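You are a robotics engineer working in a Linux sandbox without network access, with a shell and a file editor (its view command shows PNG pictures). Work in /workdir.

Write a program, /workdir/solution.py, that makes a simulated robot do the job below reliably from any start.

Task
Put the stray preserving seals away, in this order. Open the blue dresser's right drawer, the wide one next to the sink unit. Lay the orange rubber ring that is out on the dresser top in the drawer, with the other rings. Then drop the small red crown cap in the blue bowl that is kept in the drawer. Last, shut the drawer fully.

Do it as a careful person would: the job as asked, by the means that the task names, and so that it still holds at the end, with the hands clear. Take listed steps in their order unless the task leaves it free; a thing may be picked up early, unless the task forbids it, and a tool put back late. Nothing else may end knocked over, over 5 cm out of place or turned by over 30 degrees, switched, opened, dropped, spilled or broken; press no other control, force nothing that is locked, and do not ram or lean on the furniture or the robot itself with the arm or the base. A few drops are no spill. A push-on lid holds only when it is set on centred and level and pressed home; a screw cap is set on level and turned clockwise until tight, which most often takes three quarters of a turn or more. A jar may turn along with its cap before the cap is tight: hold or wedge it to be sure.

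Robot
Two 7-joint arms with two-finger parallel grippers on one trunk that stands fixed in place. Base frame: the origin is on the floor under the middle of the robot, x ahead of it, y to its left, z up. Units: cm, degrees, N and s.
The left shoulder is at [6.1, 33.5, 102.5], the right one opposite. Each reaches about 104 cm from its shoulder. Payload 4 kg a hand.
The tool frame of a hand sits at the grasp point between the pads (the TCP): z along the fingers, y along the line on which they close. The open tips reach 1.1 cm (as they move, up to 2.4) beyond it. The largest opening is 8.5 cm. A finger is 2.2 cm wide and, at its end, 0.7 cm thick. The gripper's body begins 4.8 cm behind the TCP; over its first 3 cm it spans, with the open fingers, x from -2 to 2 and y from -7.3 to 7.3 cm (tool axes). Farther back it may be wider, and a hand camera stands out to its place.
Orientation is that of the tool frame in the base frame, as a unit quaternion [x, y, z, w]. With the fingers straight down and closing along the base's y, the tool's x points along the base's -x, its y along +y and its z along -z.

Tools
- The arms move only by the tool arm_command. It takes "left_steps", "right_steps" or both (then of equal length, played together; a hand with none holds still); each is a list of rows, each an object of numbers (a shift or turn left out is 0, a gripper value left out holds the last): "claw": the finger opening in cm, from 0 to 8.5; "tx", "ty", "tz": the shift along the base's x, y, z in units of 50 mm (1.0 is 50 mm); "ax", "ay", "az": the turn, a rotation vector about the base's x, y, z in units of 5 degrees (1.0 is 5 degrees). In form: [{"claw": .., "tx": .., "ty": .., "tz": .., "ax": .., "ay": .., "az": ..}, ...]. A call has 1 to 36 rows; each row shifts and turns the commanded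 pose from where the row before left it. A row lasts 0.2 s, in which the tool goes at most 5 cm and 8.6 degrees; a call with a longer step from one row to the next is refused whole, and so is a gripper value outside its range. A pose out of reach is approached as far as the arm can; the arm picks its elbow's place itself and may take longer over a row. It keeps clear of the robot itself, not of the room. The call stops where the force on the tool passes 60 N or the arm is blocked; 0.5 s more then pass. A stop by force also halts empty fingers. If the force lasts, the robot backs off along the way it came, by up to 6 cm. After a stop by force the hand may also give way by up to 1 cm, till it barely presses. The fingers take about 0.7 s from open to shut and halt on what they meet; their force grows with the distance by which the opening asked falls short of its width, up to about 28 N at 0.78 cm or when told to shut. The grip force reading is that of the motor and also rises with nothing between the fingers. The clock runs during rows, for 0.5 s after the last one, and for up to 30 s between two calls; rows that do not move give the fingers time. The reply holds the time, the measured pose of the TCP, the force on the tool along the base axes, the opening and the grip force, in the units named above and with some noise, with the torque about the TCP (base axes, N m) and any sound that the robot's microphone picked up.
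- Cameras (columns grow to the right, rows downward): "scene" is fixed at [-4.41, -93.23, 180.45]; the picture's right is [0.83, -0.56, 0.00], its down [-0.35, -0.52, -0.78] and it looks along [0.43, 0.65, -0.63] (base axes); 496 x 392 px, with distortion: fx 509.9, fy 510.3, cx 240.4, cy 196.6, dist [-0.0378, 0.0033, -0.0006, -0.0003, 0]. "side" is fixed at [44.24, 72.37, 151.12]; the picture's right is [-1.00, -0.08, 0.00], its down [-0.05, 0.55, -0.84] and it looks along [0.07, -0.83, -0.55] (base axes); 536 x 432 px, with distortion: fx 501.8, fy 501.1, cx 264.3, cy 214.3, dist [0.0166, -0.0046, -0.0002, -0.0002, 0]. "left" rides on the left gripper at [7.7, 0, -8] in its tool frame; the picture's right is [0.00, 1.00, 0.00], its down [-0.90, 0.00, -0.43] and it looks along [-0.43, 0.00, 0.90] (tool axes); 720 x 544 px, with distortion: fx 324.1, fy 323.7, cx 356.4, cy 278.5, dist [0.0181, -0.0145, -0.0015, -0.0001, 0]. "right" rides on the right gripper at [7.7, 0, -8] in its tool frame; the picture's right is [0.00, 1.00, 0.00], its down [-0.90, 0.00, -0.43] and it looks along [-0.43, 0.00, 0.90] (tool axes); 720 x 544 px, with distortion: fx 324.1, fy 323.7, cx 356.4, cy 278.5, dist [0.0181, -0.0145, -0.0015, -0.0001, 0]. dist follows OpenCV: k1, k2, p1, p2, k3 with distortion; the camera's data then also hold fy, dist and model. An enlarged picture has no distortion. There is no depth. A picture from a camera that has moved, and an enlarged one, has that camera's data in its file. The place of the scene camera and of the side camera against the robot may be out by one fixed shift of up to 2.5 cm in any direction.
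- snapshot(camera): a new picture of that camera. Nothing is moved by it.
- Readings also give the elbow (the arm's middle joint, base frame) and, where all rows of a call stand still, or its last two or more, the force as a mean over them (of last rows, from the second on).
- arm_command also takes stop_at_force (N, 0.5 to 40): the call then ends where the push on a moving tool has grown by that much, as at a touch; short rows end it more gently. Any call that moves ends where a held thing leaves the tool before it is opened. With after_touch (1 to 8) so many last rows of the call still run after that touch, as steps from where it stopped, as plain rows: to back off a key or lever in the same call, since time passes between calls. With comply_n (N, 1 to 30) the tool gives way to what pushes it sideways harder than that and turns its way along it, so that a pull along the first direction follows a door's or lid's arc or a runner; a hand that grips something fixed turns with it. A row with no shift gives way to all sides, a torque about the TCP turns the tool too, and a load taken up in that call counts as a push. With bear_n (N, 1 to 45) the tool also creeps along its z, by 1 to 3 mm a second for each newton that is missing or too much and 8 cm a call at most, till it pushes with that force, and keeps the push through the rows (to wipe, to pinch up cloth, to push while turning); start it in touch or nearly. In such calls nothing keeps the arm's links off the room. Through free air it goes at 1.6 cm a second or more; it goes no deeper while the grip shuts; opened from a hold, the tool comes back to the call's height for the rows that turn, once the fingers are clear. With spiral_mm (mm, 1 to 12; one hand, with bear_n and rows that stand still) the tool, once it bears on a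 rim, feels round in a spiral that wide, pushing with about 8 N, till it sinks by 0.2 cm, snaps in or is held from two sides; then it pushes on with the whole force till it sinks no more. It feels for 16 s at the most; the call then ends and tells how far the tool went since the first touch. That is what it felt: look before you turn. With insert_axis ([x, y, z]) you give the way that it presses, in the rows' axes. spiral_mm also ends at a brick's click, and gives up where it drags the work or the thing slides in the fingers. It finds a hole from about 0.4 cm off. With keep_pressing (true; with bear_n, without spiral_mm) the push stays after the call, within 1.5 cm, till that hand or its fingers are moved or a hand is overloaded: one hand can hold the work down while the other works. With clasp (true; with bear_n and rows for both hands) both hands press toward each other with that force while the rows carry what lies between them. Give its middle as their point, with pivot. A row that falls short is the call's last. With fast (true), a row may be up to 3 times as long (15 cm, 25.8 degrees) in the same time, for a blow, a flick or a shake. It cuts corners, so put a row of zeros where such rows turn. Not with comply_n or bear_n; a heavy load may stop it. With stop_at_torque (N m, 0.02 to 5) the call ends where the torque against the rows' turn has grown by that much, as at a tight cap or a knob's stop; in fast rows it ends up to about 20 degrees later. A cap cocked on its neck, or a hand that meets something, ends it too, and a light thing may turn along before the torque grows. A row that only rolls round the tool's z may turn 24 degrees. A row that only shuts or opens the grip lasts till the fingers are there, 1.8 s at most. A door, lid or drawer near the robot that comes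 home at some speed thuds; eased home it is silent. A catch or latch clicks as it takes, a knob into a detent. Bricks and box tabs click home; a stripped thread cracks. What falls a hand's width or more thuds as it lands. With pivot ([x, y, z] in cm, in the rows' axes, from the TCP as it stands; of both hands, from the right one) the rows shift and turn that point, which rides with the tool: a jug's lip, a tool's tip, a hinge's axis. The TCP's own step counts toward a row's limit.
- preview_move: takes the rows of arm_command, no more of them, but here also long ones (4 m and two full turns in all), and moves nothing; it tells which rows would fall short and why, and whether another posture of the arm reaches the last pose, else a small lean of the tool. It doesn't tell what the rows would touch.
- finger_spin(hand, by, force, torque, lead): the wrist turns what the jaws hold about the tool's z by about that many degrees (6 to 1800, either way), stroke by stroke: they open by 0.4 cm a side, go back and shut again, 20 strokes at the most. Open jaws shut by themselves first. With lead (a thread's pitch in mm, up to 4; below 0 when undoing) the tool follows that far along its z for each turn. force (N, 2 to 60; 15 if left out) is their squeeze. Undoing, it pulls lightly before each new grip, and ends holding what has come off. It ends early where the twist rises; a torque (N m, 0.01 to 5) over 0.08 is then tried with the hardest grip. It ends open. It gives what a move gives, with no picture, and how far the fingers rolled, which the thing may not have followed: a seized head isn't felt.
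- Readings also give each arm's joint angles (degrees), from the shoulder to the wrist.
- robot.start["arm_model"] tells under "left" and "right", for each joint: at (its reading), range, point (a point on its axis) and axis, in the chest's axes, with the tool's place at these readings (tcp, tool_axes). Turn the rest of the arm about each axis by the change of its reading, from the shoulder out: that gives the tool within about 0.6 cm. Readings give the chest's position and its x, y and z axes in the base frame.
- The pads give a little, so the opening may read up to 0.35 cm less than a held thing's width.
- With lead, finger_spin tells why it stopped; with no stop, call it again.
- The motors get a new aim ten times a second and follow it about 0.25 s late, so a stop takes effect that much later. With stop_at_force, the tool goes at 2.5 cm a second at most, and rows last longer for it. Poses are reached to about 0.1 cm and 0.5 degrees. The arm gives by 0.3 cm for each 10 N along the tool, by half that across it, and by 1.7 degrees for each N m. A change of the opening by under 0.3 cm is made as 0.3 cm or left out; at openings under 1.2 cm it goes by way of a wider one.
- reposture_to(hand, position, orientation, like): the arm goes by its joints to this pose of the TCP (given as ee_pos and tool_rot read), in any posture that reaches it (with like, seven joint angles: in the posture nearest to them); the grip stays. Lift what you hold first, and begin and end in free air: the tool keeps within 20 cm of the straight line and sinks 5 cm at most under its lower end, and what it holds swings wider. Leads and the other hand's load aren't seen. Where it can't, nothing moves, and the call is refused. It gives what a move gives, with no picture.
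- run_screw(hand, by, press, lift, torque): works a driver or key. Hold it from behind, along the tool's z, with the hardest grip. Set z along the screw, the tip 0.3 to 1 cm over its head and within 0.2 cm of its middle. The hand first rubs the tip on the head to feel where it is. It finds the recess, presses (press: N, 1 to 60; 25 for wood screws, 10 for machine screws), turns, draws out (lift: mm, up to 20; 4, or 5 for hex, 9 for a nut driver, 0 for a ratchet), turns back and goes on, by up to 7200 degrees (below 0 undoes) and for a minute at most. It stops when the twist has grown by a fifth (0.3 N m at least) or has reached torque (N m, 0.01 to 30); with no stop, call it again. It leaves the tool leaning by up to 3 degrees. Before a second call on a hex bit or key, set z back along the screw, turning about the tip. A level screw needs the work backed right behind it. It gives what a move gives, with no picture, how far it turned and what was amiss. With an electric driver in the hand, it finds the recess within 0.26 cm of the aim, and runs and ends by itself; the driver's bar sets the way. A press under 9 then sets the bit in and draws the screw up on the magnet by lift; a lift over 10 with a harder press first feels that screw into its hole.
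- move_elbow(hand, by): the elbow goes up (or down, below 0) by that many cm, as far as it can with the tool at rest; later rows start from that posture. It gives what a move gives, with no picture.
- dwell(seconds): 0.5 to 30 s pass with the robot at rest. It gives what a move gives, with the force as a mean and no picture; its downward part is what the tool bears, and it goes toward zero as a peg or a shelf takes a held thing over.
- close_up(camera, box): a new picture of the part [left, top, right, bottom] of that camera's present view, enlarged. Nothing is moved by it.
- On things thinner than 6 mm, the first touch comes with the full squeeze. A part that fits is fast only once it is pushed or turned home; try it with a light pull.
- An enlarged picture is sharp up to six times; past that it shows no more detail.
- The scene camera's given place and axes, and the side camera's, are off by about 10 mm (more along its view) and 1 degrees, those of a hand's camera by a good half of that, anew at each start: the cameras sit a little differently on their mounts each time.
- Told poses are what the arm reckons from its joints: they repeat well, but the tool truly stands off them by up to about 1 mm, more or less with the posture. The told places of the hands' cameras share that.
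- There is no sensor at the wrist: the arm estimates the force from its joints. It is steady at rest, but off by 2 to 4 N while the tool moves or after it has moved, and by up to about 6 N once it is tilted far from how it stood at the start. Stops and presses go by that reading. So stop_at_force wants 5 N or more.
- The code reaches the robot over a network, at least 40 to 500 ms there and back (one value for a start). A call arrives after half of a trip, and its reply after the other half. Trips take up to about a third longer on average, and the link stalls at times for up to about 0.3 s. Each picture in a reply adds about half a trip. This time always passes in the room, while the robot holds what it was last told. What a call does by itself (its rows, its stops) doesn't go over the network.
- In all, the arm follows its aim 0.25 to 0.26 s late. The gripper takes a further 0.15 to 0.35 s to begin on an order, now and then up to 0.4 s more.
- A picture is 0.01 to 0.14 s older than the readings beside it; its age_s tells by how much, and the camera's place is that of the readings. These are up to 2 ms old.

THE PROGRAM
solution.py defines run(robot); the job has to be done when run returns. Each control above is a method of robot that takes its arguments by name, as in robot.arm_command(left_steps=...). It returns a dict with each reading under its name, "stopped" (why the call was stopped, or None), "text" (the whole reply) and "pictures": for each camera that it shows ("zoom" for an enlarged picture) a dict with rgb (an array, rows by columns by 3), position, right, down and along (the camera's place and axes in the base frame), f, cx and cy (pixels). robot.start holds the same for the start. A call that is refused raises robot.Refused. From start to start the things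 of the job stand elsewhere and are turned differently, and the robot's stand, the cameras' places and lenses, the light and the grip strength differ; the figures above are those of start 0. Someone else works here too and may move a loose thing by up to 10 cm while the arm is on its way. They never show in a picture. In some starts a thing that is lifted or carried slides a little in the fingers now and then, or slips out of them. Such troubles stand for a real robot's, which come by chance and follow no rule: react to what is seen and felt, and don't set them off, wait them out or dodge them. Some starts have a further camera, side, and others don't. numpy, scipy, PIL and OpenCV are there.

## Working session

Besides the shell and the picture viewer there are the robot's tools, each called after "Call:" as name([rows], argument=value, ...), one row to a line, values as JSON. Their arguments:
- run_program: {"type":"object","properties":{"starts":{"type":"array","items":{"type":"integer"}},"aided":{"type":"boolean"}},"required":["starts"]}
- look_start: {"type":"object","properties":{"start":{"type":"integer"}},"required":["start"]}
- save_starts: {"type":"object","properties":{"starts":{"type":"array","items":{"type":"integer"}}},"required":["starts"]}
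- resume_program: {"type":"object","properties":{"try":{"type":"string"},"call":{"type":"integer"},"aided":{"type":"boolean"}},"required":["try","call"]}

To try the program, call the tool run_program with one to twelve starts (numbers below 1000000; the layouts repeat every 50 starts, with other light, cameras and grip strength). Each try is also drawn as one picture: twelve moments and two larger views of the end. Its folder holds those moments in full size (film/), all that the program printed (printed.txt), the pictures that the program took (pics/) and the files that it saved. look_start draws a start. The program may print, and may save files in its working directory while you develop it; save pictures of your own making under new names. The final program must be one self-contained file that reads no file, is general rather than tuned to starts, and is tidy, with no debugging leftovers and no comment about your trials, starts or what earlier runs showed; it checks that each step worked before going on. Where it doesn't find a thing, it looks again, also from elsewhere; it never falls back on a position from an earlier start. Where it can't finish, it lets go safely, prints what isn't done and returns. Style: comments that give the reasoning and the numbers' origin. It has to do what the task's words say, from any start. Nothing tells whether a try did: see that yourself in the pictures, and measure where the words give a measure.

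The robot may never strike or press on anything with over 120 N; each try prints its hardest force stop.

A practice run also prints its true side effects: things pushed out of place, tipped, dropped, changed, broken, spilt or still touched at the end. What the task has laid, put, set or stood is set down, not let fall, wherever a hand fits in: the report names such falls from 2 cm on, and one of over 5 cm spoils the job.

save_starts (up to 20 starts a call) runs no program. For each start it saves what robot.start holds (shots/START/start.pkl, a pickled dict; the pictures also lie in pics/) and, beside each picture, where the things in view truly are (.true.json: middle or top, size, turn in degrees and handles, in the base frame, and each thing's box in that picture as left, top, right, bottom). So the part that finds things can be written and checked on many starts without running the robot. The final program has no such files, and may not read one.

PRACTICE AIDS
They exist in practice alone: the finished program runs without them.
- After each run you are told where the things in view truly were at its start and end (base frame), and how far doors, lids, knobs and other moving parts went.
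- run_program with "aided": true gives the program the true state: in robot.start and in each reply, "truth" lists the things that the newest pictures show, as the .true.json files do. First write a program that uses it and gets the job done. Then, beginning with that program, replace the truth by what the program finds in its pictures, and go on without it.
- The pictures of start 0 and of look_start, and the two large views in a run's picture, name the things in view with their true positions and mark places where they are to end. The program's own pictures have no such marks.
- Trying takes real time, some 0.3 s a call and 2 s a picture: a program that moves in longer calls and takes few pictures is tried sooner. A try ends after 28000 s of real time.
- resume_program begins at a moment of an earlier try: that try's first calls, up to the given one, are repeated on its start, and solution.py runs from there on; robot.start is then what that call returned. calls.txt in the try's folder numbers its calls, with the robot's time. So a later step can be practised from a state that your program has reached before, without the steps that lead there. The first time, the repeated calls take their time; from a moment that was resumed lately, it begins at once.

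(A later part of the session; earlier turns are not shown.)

View /workdir/runs/026_start3009/film.png

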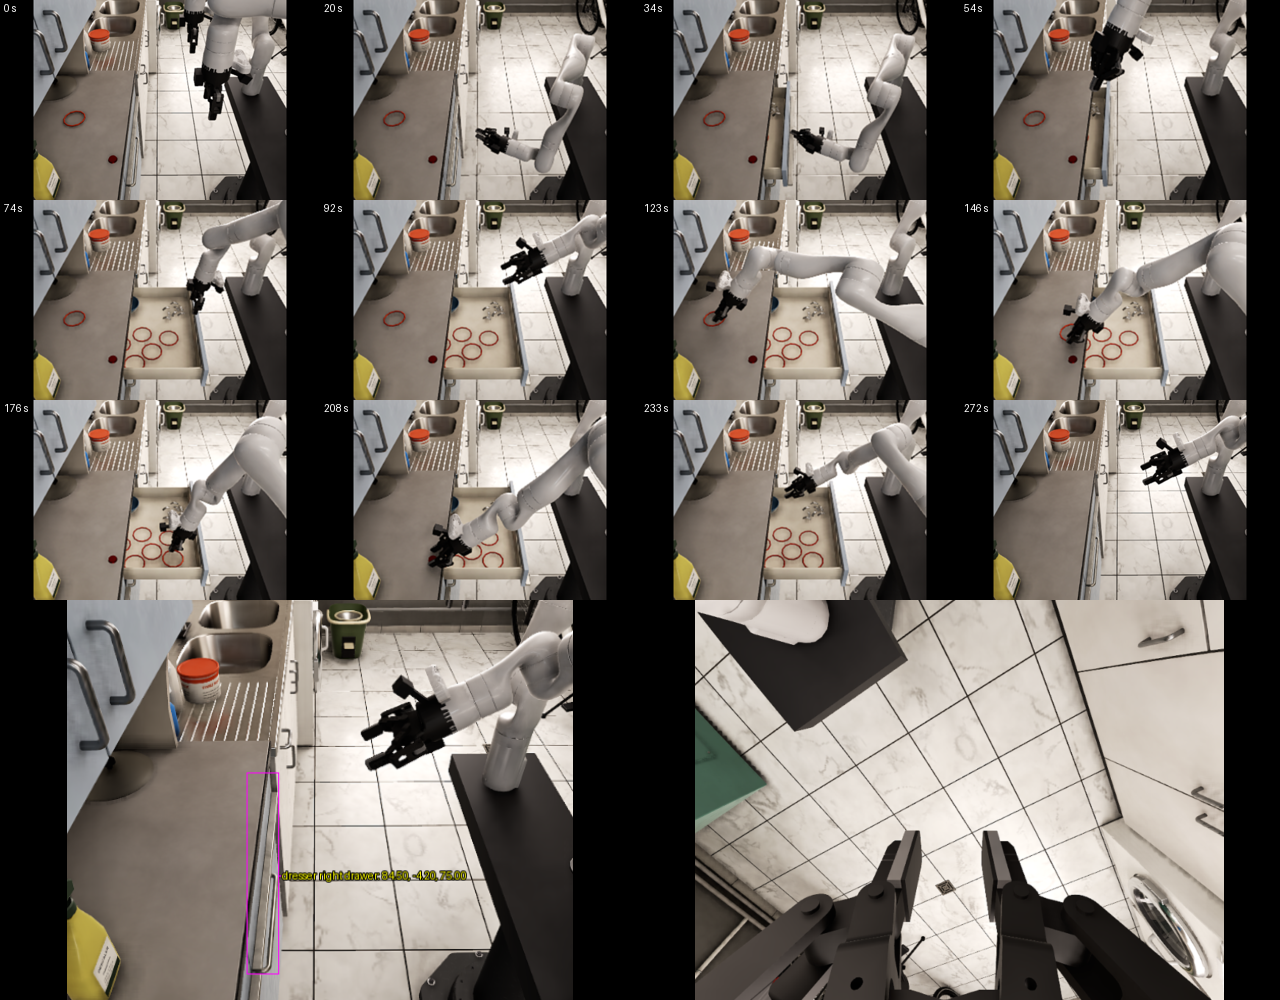

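Call:
run_program(starts=[3012,3013,3014,3015,3016,3017,3018,3019,3020,3021,3022,3023], aided=false)

```text
start 3012: the program ran to its end; ended at 266 s after 131 calls; force stops 0; side effects: none; picture: runs/027_start3012/film.png
truly, at the start (base frame, cm): dresser right drawer middle [84.5, -9.1, 75.0], slid to 0.0 (shut 0.0, open 32.2); rubber jar ring middle [92.9, 15.9, 89.3], turned -5.0 degrees; red crown cap middle [80.5, 4.6, 89.3], turned -1.0 degrees
truly, at the end (base frame, cm): dresser right drawer middle [84.5, -9.1, 75.0], slid to -0.0 (shut 0.0, open 32.2); rubber jar ring middle [81.8, 7.7, 73.9], turned -6.0 degrees; red crown cap middle [102.3, -24.0, 74.3], turned 11.0 degrees
truly, parts that move: dresser right drawer slides from 0 (shut) to 322 (open) mm: 0 at the start, 0 to 309.4 on the way, -0 at the end; descaler spray trigger turns from 0 (shut) to 22 (open) degrees: -0 at the start, -0 to -0 on the way, -0 at the end; dresser right door turns from 0 (shut) to 95 (open) degrees: 0 at the start, 0 to 0 on the way, -0 at the end; dresser upper right door turns from 0 (shut) to 95 (open) degrees: 0 at the start, 0 to 0 on the way, 0 at the end; glass cleaner trigger turns from 0 (shut) to 22 (open) degrees: -0 at the start, -0 to -0 on the way, -0 at the end; dresser left drawer slides from 0 (shut) to 322 (open) mm: 0 at the start, 0 to 0 on the way, 0 at the end; sink drawer slides from 0 (shut) to 334 (open) mm: 0 at the start, 0 to 0 on the way, 0 at the end
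Done: the ring and the cap are put away and the drawer is shut.

start 3013: the program ran to its end; ended at 261 s after 119 calls; force stops 0; side effects: none; picture: runs/027_start3013/film.png
truly, at the start (base frame, cm): dresser right drawer middle [74.5, -4.2, 75.0], slid to 0.0 (shut 0.0, open 32.2); rubber jar ring middle [62.2, 25.1, 89.3], turned -88.0 degrees; red crown cap middle [78.7, 10.6, 89.3], turned 170.0 degrees
truly, at the end (base frame, cm): dresser right drawer middle [74.5, -4.2, 75.0], slid to -0.0 (shut 0.0, open 32.2); rubber jar ring middle [68.9, 9.4, 73.9], turned -78.0 degrees; red crown cap middle [88.2, -21.4, 74.3], turned 174.0 degrees; kernel bowl middle [89.4, -21.6, 75.7], turned 107.0 degrees
truly, parts that move: dresser right drawer slides from 0 (shut) to 322 (open) mm: 0 at the start, 0 to 308.7 on the way, -0 at the end; dresser right door turns from 0 (shut) to 95 (open) degrees: 0 at the start, 0 to 0 on the way, -0 at the end; glass cleaner trigger turns from 0 (shut) to 22 (open) degrees: -0 at the start, -0 to -0 on the way, -0 at the end; descaler spray trigger turns from 0 (shut) to 22 (open) degrees: -0 at the start, -0 to -0 on the way, -0 at the end; dresser left drawer slides from 0 (shut) to 322 (open) mm: 0 at the start, 0 to 0 on the way, 0 at the end; dresser upper left door turns from 0 (shut) to 95 (open) degrees: 0 at the start, 0 to 0 on the way, 0 at the end; sink drawer slides from 0 (shut) to 334 (open) mm: 0 at the start, 0 to 0 on the way, 0 at the end
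Done: the ring and the cap are put away and the drawer is shut.

start 3014: the program ran to its end; ended at 216 s after 97 calls; force stops 0; side effects: none; picture: runs/027_start3014/film.png
truly, at the start (base frame, cm): dresser right drawer middle [79.5, -4.1, 75.0], slid to 0.0 (shut 0.0, open 32.2); rubber jar ring middle [77.3, 6.4, 89.3], turned 179.0 degrees; red crown cap middle [80.0, -5.0, 89.3], turned 34.0 degrees
truly, at the end (base frame, cm): dresser right drawer middle [79.5, -4.1, 75.0], slid to -0.0 (shut 0.0, open 32.2); rubber jar ring middle [87.3, -11.3, 73.9], turned 180.0 degrees; red crown cap middle [96.2, -20.2, 74.3], turned 41.0 degrees
truly, parts that move: dresser right drawer slides from 0 (shut) to 322 (open) mm: 0 at the start, 0 to 308.4 on the way, -0 at the end; dresser right door turns from 0 (shut) to 95 (open) degrees: 0 at the start, 0 to 0 on the way, -0 at the end; descaler spray trigger turns from 0 (shut) to 22 (open) degrees: -0 at the start, -0 to -0 on the way, -0 at the end; pegs drawer slides from 0 (shut) to 130 (open) mm: 0 at the start, 0 to 0 on the way, 0 at the end; dresser left drawer slides from 0 (shut) to 322 (open) mm: 0 at the start, 0 to 0 on the way, 0 at the end; glass cleaner trigger turns from 0 (shut) to 22 (open) degrees: -0 at the start, -0 to -0 on the way, -0 at the end; sink drawer slides from 0 (shut) to 334 (open) mm: 0 at the start, 0 to 0 on the way, 0 at the end; bike cleaner trigger turns from 0 (shut) to 22 (open) degrees: -0 at the start, -0 to -0 on the way, -0 at the end
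Done: the ring and the cap are put away and the drawer is shut.

start 3015: the program ran to its end; ended at 290 s after 121 calls; force stops 0; side effects: none; picture: runs/027_start3015/film.png
truly, at the start (base frame, cm): dresser right drawer middle [84.5, -9.2, 75.0], slid to 0.0 (shut 0.0, open 32.2); rubber jar ring middle [79.2, -10.5, 89.3], turned 23.0 degrees; red crown cap middle [90.9, 7.3, 89.3], turned -136.0 degrees
truly, at the end (base frame, cm): dresser right drawer middle [84.5, -9.2, 75.0], slid to -0.0 (shut 0.0, open 32.2); rubber jar ring middle [91.9, -16.3, 73.9], turned 29.0 degrees; red crown cap middle [102.9, -24.4, 75.6], turned 146.0 degrees
truly, parts that move: dresser right drawer slides from 0 (shut) to 322 (open) mm: 0 at the start, 0 to 309.6 on the way, -0 at the end; descaler spray trigger turns from 0 (shut) to 22 (open) degrees: -0 at the start, -0 to -0 on the way, -0 at the end; dresser right door turns from 0 (shut) to 95 (open) degrees: 0 at the start, 0 to 0 on the way, -0 at the end; dresser upper right door turns from 0 (shut) to 95 (open) degrees: 0 at the start, 0 to 0 on the way, 0 at the end; glass cleaner trigger turns from 0 (shut) to 22 (open) degrees: -0 at the start, -0 to -0 on the way, -0 at the end; dresser left drawer slides from 0 (shut) to 322 (open) mm: 0 at the start, 0 to 0 on the way, 0 at the end; sink drawer slides from 0 (shut) to 334 (open) mm: 0 at the start, 0 to 0 on the way, 0 at the end; bike cleaner trigger turns from 0 (shut) to 22 (open) degrees: -0 at the start, -0 to -0 on the way, -0 at the end
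Trouble: the cap was not seen in the bowl.
Done: the ring and the cap are put away and the drawer is shut.

start 3016: the program ran to its end; ended at 327 s after 137 calls; force stops 0; side effects: none; picture: runs/027_start3016/film.png
truly, at the start (base frame, cm): dresser right drawer middle [69.5, 0.8, 75.0], slid to 0.0 (shut 0.0, open 32.2); rubber jar ring middle [81.9, 27.4, 89.3], turned 125.0 degrees; red crown cap middle [73.6, 7.2, 89.3], turned -116.0 degrees; glass cleaner trigger middle [79.9, -34.4, 101.6], turned to -0.0 degrees (shut 0.0, open 22.0); descaler spray middle [75.0, 40.6, 100.0], turned 180.0 degrees; descaler spray trigger middle [75.0, 43.7, 106.2], turned to -0.0 degrees (shut 0.0, open 22.0)
truly, at the end (base frame, cm): dresser right drawer middle [69.5, 0.8, 75.0], slid to -0.0 (shut 0.0, open 32.2); rubber jar ring middle [63.3, 14.3, 73.9], turned 133.0 degrees; red crown cap middle [87.8, -15.7, 74.3], turned -115.0 degrees; kernel bowl middle [88.3, -16.1, 75.7], turned 168.0 degrees
truly, parts that move: dresser right drawer slides from 0 (shut) to 322 (open) mm: 0 at the start, 0 to 309 on the way, -0 at the end; glass cleaner trigger turns from 0 (shut) to 22 (open) degrees: -0 at the start, -0 to -0 on the way, -0 at the end; descaler spray trigger turns from 0 (shut) to 22 (open) degrees: -0 at the start, -0 to -0 on the way, -0 at the end; dresser right door turns from 0 (shut) to 95 (open) degrees: 0 at the start, 0 to 0 on the way, 0 at the end; dresser upper right door turns from 0 (shut) to 95 (open) degrees: 0 at the start, 0 to 0 on the way, 0 at the end; pegs drawer slides from 0 (shut) to 130 (open) mm: 0 at the start, 0 to 0 on the way, 0 at the end; dresser left drawer slides from 0 (shut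) to 322 (open) mm: 0 at the start, 0 to 0 on the way, 0 at the end; sink drawer slides from 0 (shut) to 334 (open) mm: 0 at the start, 0 to 0 on the way, 0 at the end
Done: the ring and the cap are put away and the drawer is shut.

start 3017: the program ran to its end; ended at 250 s after 123 calls; force stops 0; side effects: none; picture: runs/027_start3017/film.png
truly, at the start (base frame, cm): dresser right drawer middle [79.5, 0.8, 75.0], slid to 0.0 (shut 0.0, open 32.2); rubber jar ring middle [88.5, 10.1, 89.3], turned 97.0 degrees; red crown cap middle [74.9, 13.8, 89.3], turned 1.0 degrees
truly, at the end (base frame, cm): dresser right drawer middle [79.5, 0.8, 75.0], slid to -0.0 (shut 0.0, open 32.2); rubber jar ring middle [74.7, 15.2, 73.9], turned 104.0 degrees; red crown cap middle [96.1, -14.3, 74.3], turned 1.0 degrees
truly, parts that move: dresser right drawer slides from 0 (shut) to 322 (open) mm: 0 at the start, 0 to 308.3 on the way, -0 at the end; dresser right door turns from 0 (shut) to 95 (open) degrees: 0 at the start, 0 to 0 on the way, -0 at the end; glass cleaner trigger turns from 0 (shut) to 22 (open) degrees: -0 at the start, -0 to -0 on the way, -0 at the end; descaler spray trigger turns from 0 (shut) to 22 (open) degrees: -0 at the start, -0 to -0 on the way, -0 at the end; sink drawer slides from 0 (shut) to 334 (open) mm: 0 at the start, 0 to 0 on the way, 0 at the end
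Done: the ring and the cap are put away and the drawer is shut.

start 3018: the program ran to its end; ended at 249 s after 111 calls; force stops 0; side effects: none; picture: runs/027_start3018/film.png
truly, at the start (base frame, cm): dresser right drawer middle [79.5, 0.8, 75.0], slid to 0.0 (shut 0.0, open 32.2); rubber jar ring middle [68.2, 26.0, 89.3], turned -102.0 degrees; red crown cap middle [87.2, 21.9, 89.3], turned -65.0 degrees
truly, at the end (base frame, cm): dresser right drawer middle [79.5, 0.8, 75.0], slid to -0.0 (shut 0.0, open 32.2); rubber jar ring middle [77.0, 18.5, 73.9], turned -101.0 degrees; red crown cap middle [94.7, -12.9, 74.3], turned -65.0 degrees
truly, parts that move: dresser right drawer slides from 0 (shut) to 322 (open) mm: 0 at the start, 0 to 307.2 on the way, -0 at the end; dresser right door turns from 0 (shut) to 95 (open) degrees: 0 at the start, 0 to 0 on the way, -0 at the end; descaler spray trigger turns from 0 (shut) to 22 (open) degrees: -0 at the start, -0 to -0 on the way, -0 at the end; dresser left drawer slides from 0 (shut) to 322 (open) mm: 0 at the start, 0 to 0 on the way, 0 at the end; glass cleaner trigger turns from 0 (shut) to 22 (open) degrees: -0 at the start, -0 to -0 on the way, -0 at the end
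Done: the ring and the cap are put away and the drawer is shut.

start 3019: the program ran to its end; ended at 291 s after 131 calls; force stops 0; side effects: none; picture: runs/027_start3019/film.png
truly, at the start (base frame, cm): dresser right drawer middle [84.5, -4.1, 75.0], slid to 0.0 (shut 0.0, open 32.2); rubber jar ring middle [92.8, 22.8, 89.3], turned 126.0 degrees; red crown cap middle [78.0, 12.5, 89.3], turned 15.0 degrees
truly, at the end (base frame, cm): dresser right drawer middle [84.5, -4.1, 75.0], slid to -0.0 (shut 0.0, open 32.2); rubber jar ring middle [81.5, 12.8, 73.9], turned 133.0 degrees; red crown cap middle [92.9, -18.8, 74.3], turned 13.0 degrees
truly, parts that move: dresser right drawer slides from 0 (shut) to 322 (open) mm: 0 at the start, 0 to 309.6 on the way, -0 at the end; descaler spray trigger turns from 0 (shut) to 22 (open) degrees: -0 at the start, -0 to -0 on the way, -0 at the end; dresser right door turns from 0 (shut) to 95 (open) degrees: 0 at the start, 0 to 0 on the way, -0 at the end; dresser upper right door turns from 0 (shut) to 95 (open) degrees: 0 at the start, 0 to 0 on the way, 0 at the end; dresser left drawer slides from 0 (shut) to 322 (open) mm: 0 at the start, 0 to 0 on the way, 0 at the end; glass cleaner trigger turns from 0 (shut) to 22 (open) degrees: -0 at the start, -0 to -0 on the way, -0 at the end; sink drawer slides from 0 (shut) to 334 (open) mm: 0 at the start, 0 to 0 on the way, 0 at the end; bike cleaner trigger turns from 0 (shut) to 22 (open) degrees: -0 at the start, -0 to -0 on the way, -0 at the end
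Done: the ring and the cap are put away and the drawer is shut.

start 3020: the program ran to its end; ended at 342 s after 139 calls; force stops 0; side effects: none; picture: runs/027_start3020/film.png
truly, at the start (base frame, cm): dresser right drawer middle [74.5, -4.2, 75.0], slid to 0.0 (shut 0.0, open 32.2); rubber jar ring middle [80.4, 23.1, 89.3], turned -120.0 degrees; red crown cap middle [59.8, 2.5, 89.3], turned 79.0 degrees; sponge middle [68.6, 47.0, 90.6]; descaler spray trigger middle [80.0, 38.7, 106.2], turned to -0.0 degrees (shut 0.0, open 22.0); descaler spray middle [80.0, 35.6, 100.0], turned 180.0 degrees
truly, at the end (base frame, cm): dresser right drawer middle [74.5, -4.2, 75.0], slid to -0.0 (shut 0.0, open 32.2); rubber jar ring middle [68.0, 9.5, 73.9], turned -108.0 degrees; red crown cap middle [86.1, -17.9, 74.3], turned 37.0 degrees; kernel bowl middle [86.7, -18.3, 75.7], turned -112.0 degrees
truly, parts that move: dresser right drawer slides from 0 (shut) to 322 (open) mm: 0 at the start, 0 to 308.7 on the way, -0 at the end; descaler spray trigger turns from 0 (shut) to 22 (open) degrees: -0 at the start, -0 to -0 on the way, -0 at the end; dresser right door turns from 0 (shut) to 95 (open) degrees: 0 at the start, 0 to 0 on the way, -0 at the end; glass cleaner trigger turns from 0 (shut) to 22 (open) degrees: -0 at the start, -0 to -0 on the way, -0 at the end; dresser left drawer slides from 0 (shut) to 322 (open) mm: 0 at the start, 0 to 0 on the way, 0 at the end; sink drawer slides from 0 (shut) to 334 (open) mm: 0 at the start, 0 to 0 on the way, 0 at the end
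Done: the ring and the cap are put away and the drawer is shut.

start 3021: the program ran to its end; ended at 244 s after 101 calls; force stops 0; side effects: none; picture: runs/027_start3021/film.png
truly, at the start (base frame, cm): dresser right drawer middle [84.5, -4.2, 75.0], slid to 0.0 (shut 0.0, open 32.2); rubber jar ring middle [73.6, 30.3, 89.3], turned -118.0 degrees; red crown cap middle [96.3, 16.9, 89.3], turned 117.0 degrees
truly, at the end (base frame, cm): dresser right drawer middle [84.5, -4.2, 75.0], slid to -0.0 (shut 0.0, open 32.2); rubber jar ring middle [81.7, 13.1, 73.9], turned -107.0 degrees; red crown cap middle [98.2, -16.1, 74.3], turned 117.0 degrees
truly, parts that move: dresser right drawer slides from 0 (shut) to 322 (open) mm: 0 at the start, 0 to 307.5 on the way, -0 at the end; dresser right door turns from 0 (shut) to 95 (open) degrees: 0 at the start, 0 to 0 on the way, -0 at the end; glass cleaner trigger turns from 0 (shut) to 22 (open) degrees: -0 at the start, -0 to -0 on the way, -0 at the end; descaler spray trigger turns from 0 (shut) to 22 (open) degrees: -0 at the start, -0 to -0 on the way, -0 at the end; pegs drawer slides from 0 (shut) to 130 (open) mm: 0 at the start, 0 to 0 on the way, 0 at the end; dresser upper right door turns from 0 (shut) to 95 (open) degrees: 0 at the start, 0 to 0 on the way, 0 at the end; dresser left drawer slides from 0 (shut) to 322 (open) mm: 0 at the start, 0 to 0 on the way, 0 at the end; labels drawer slides from 0 (shut) to 130 (open) mm: 0 at the start, 0 to 0 on the way, 0 at the end
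Done: the ring and the cap are put away and the drawer is shut.

start 3022: the program ran to its end; ended at 193 s after 98 calls; force stops 0; side effects: none; picture: runs/027_start3022/film.png
truly, at the start (base frame, cm): dresser right drawer middle [84.5, -4.1, 75.0], slid to 0.0 (shut 0.0, open 32.2); rubber jar ring middle [83.5, 21.8, 89.3], turned -70.0 degrees; red crown cap middle [87.5, 3.9, 89.3], turned -152.0 degrees
truly, at the end (base frame, cm): dresser right drawer middle [84.5, -4.1, 75.0], slid to -0.0 (shut 0.0, open 32.2); rubber jar ring middle [81.8, 12.8, 73.9], turned -43.0 degrees; red crown cap middle [101.3, -20.9, 74.3], turned -168.0 degrees
truly, parts that move: dresser right drawer slides from 0 (shut) to 322 (open) mm: 0 at the start, 0 to 309.3 on the way, -0 at the end; dresser right door turns from 0 (shut) to 95 (open) degrees: 0 at the start, 0 to 0 on the way, -0 at the end; dresser upper right door turns from 0 (shut) to 95 (open) degrees: 0 at the start, 0 to 0 on the way, 0 at the end; descaler spray trigger turns from 0 (shut) to 22 (open) degrees: -0 at the start, -0 to -0 on the way, -0 at the end; dresser left drawer slides from 0 (shut) to 322 (open) mm: 0 at the start, 0 to 0 on the way, 0 at the end; glass cleaner trigger turns from 0 (shut) to 22 (open) degrees: -0 at the start, -0 to -0 on the way, -0 at the end; sink drawer slides from 0 (shut) to 334 (open) mm: 0 at the start, 0 to 0 on the way, 0 at the end; bike cleaner trigger turns from 0 (shut) to 22 (open) degrees: -0 at the start, -0 to -0 on the way, -0 at the end
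Done: the ring and the cap are put away and the drawer is shut.

start 3023: the program ran to its end; ended at 264 s after 118 calls; force stops 0; side effects: none; picture: runs/027_start3023/film.png
truly, at the start (base frame, cm): dresser right drawer middle [69.5, -9.1, 75.0], slid to 0.0 (shut 0.0, open 32.2); rubber jar ring middle [60.2, 7.6, 89.3], turned -67.0 degrees; red crown cap middle [80.2, 6.9, 89.3], turned 56.0 degrees; glass cleaner trigger middle [79.9, -44.4, 101.6], turned to -0.0 degrees (shut 0.0, open 22.0); descaler spray middle [75.0, 30.6, 100.0], turned 180.0 degrees; descaler spray trigger middle [75.0, 33.7, 106.2], turned to -0.0 degrees (shut 0.0, open 22.0); sponge middle [63.6, 42.0, 90.6]; glass cleaner middle [82.9, -44.9, 96.1], turned -100.0 degrees
truly, at the end (base frame, cm): dresser right drawer middle [69.5, -9.1, 75.0], slid to -0.0 (shut 0.0, open 32.2); rubber jar ring middle [65.9, 6.0, 73.9], turned -67.0 degrees; red crown cap middle [81.3, -25.5, 74.3], turned 45.0 degrees
truly, parts that move: dresser right drawer slides from 0 (shut) to 322 (open) mm: 0 at the start, 0 to 310.5 on the way, -0 at the end; glass cleaner trigger turns from 0 (shut) to 22 (open) degrees: -0 at the start, -0 to -0 on the way, -0 at the end; descaler spray trigger turns from 0 (shut) to 22 (open) degrees: -0 at the start, -0 to -0 on the way, -0 at the end; dresser upper left door turns from 0 (shut) to 95 (open) degrees: 0 at the start, 0 to 0 on the way, 0 at the end; sink drawer slides from 0 (shut) to 334 (open) mm: 0 at the start, 0 to 0 on the way, 0 at the end; sink left door turns from 0 (shut) to 95 (open) degrees: 0 at the start, 0 to 0 on the way, 0 at the end; dresser right door turns from 0 (shut) to 95 (open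) degrees: 0 at the start, 0 to 0 on the way, -0 at the end; dresser upper right door turns from 0 (shut) to 95 (open) degrees: 0 at the start, 0 to 0 on the way, 0 at the end
Done: the ring and the cap are put away and the drawer is shut.
```

```bash
cd /workdir && ls runs/027_start3015/pics | tail -12; tail -45 runs/027_start3015/calls.txt | cut -c1-150; grep -h -o '"name": "kernel bowl"[^}]*' -r shots/15 shots/115 2>/dev/null | head -3; ls -d runs/*start15 runs/*start115 runs/*start2015 runs/*start2065 2>/dev/null; grep -h SURVEY runs/*start15/log.txt runs/*start115/log.txt runs/*start2015/log.txt runs/*start2065/log.txt 2>/dev/null; grep -h RAIL runs/*start15/log.txt runs/*start115/log.txt runs/*start2015/log.txt runs/*start2065/log.txt 2>/dev/null
```

```text
095_right.json
095_right.png
105_right.json
105_right.png
110_right.json
110_right.png
115_right.json
115_right.png
118_right.json
118_right.png
153_right.json
153_right.png
77 182.2 s arm_command
78 184.7 s arm_command
79 186.6 s arm_command
80 187.0 s snapshot
81 193.2 s arm_command
82 194.7 s arm_command
83 198.0 s arm_command
84 198.4 s snapshot
85 201.8 s arm_command
86 204.8 s reposture_to
87 205.9 s arm_command
88 206.3 s snapshot
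89 210.8 s reposture_to
90 211.9 s arm_command
91 212.3 s snapshot
92 217.3 s reposture_to
93 219.8 s reposture_to
94 222.2 s reposture_to
95 224.7 s reposture_to
96 227.2 s reposture_to
97 229.8 s reposture_to
98 232.3 s reposture_to
99 234.8 s reposture_to
100 236.6 s reposture_to
101 237.7 s arm_command
102 239.6 s arm_command
103 244.7 s arm_command
104 246.2 s arm_command
105 249.4 s reposture_to
106 250.5 s arm_command
107 252.4 s arm_command
108 256.6 s arm_command
109 262.7 s arm_command
110 264.2 s arm_command
111 267.2 s reposture_to
112 269.2 s reposture_to
113 271.8 s reposture_to
114 274.3 s reposture_to
115 276.8 s reposture_to
116 279.5 s reposture_to
117 282.3 s reposture_to
118 285.0 s reposture_to
119 287.8 s reposture_to
120 288.9 s arm_command
121 289.3 s snapshot
runs/014_start115
SURVEY 30.78 5 bowl [2.07, -13.5, 74.3] [[-19.5, 14.8], [-18.5, 17.8], [-22.5, 13.8], [-8.0, -7.2], [-21.5, 17.3]]
RAIL [69.48, -9.05, -0.11]
```

View /workdir/runs/027_start3015/film.png

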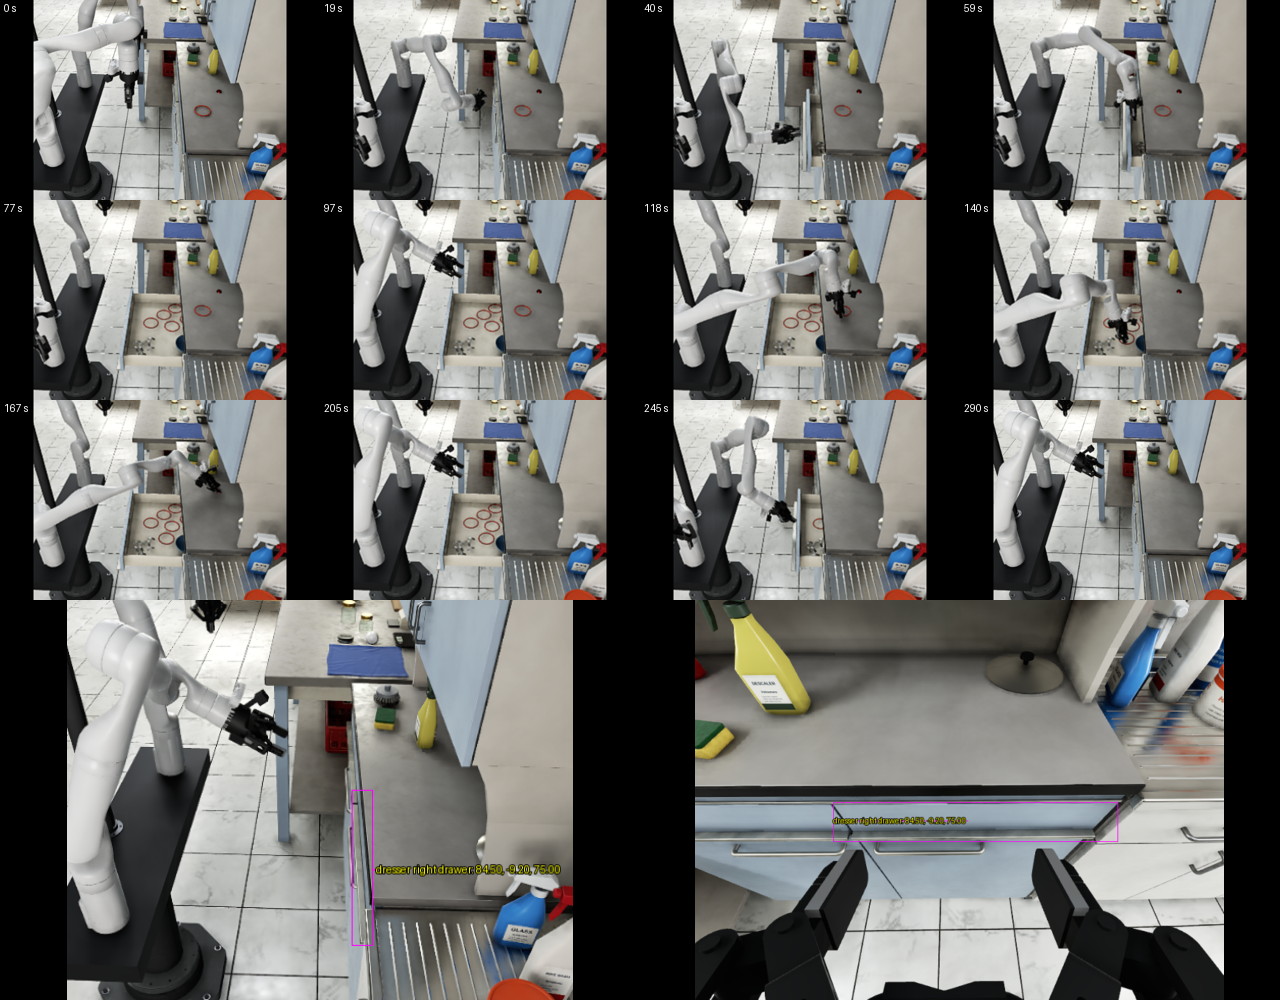

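```bash
cd /workdir && python - <<'E'
from PIL import Image
import numpy as np
ims=[Image.open(f'runs/027_start3015/pics/{n}_right.png').convert('RGB') for n in ('110','118')]
out=[]
for im in ims:
    a=np.asarray(im).astype(float)/255
    out.append((255*a**0.6).astype('uint8'))
Image.fromarray(np.hstack(out)).save('v/c3015.png')
E
```

```text
(no output)
```

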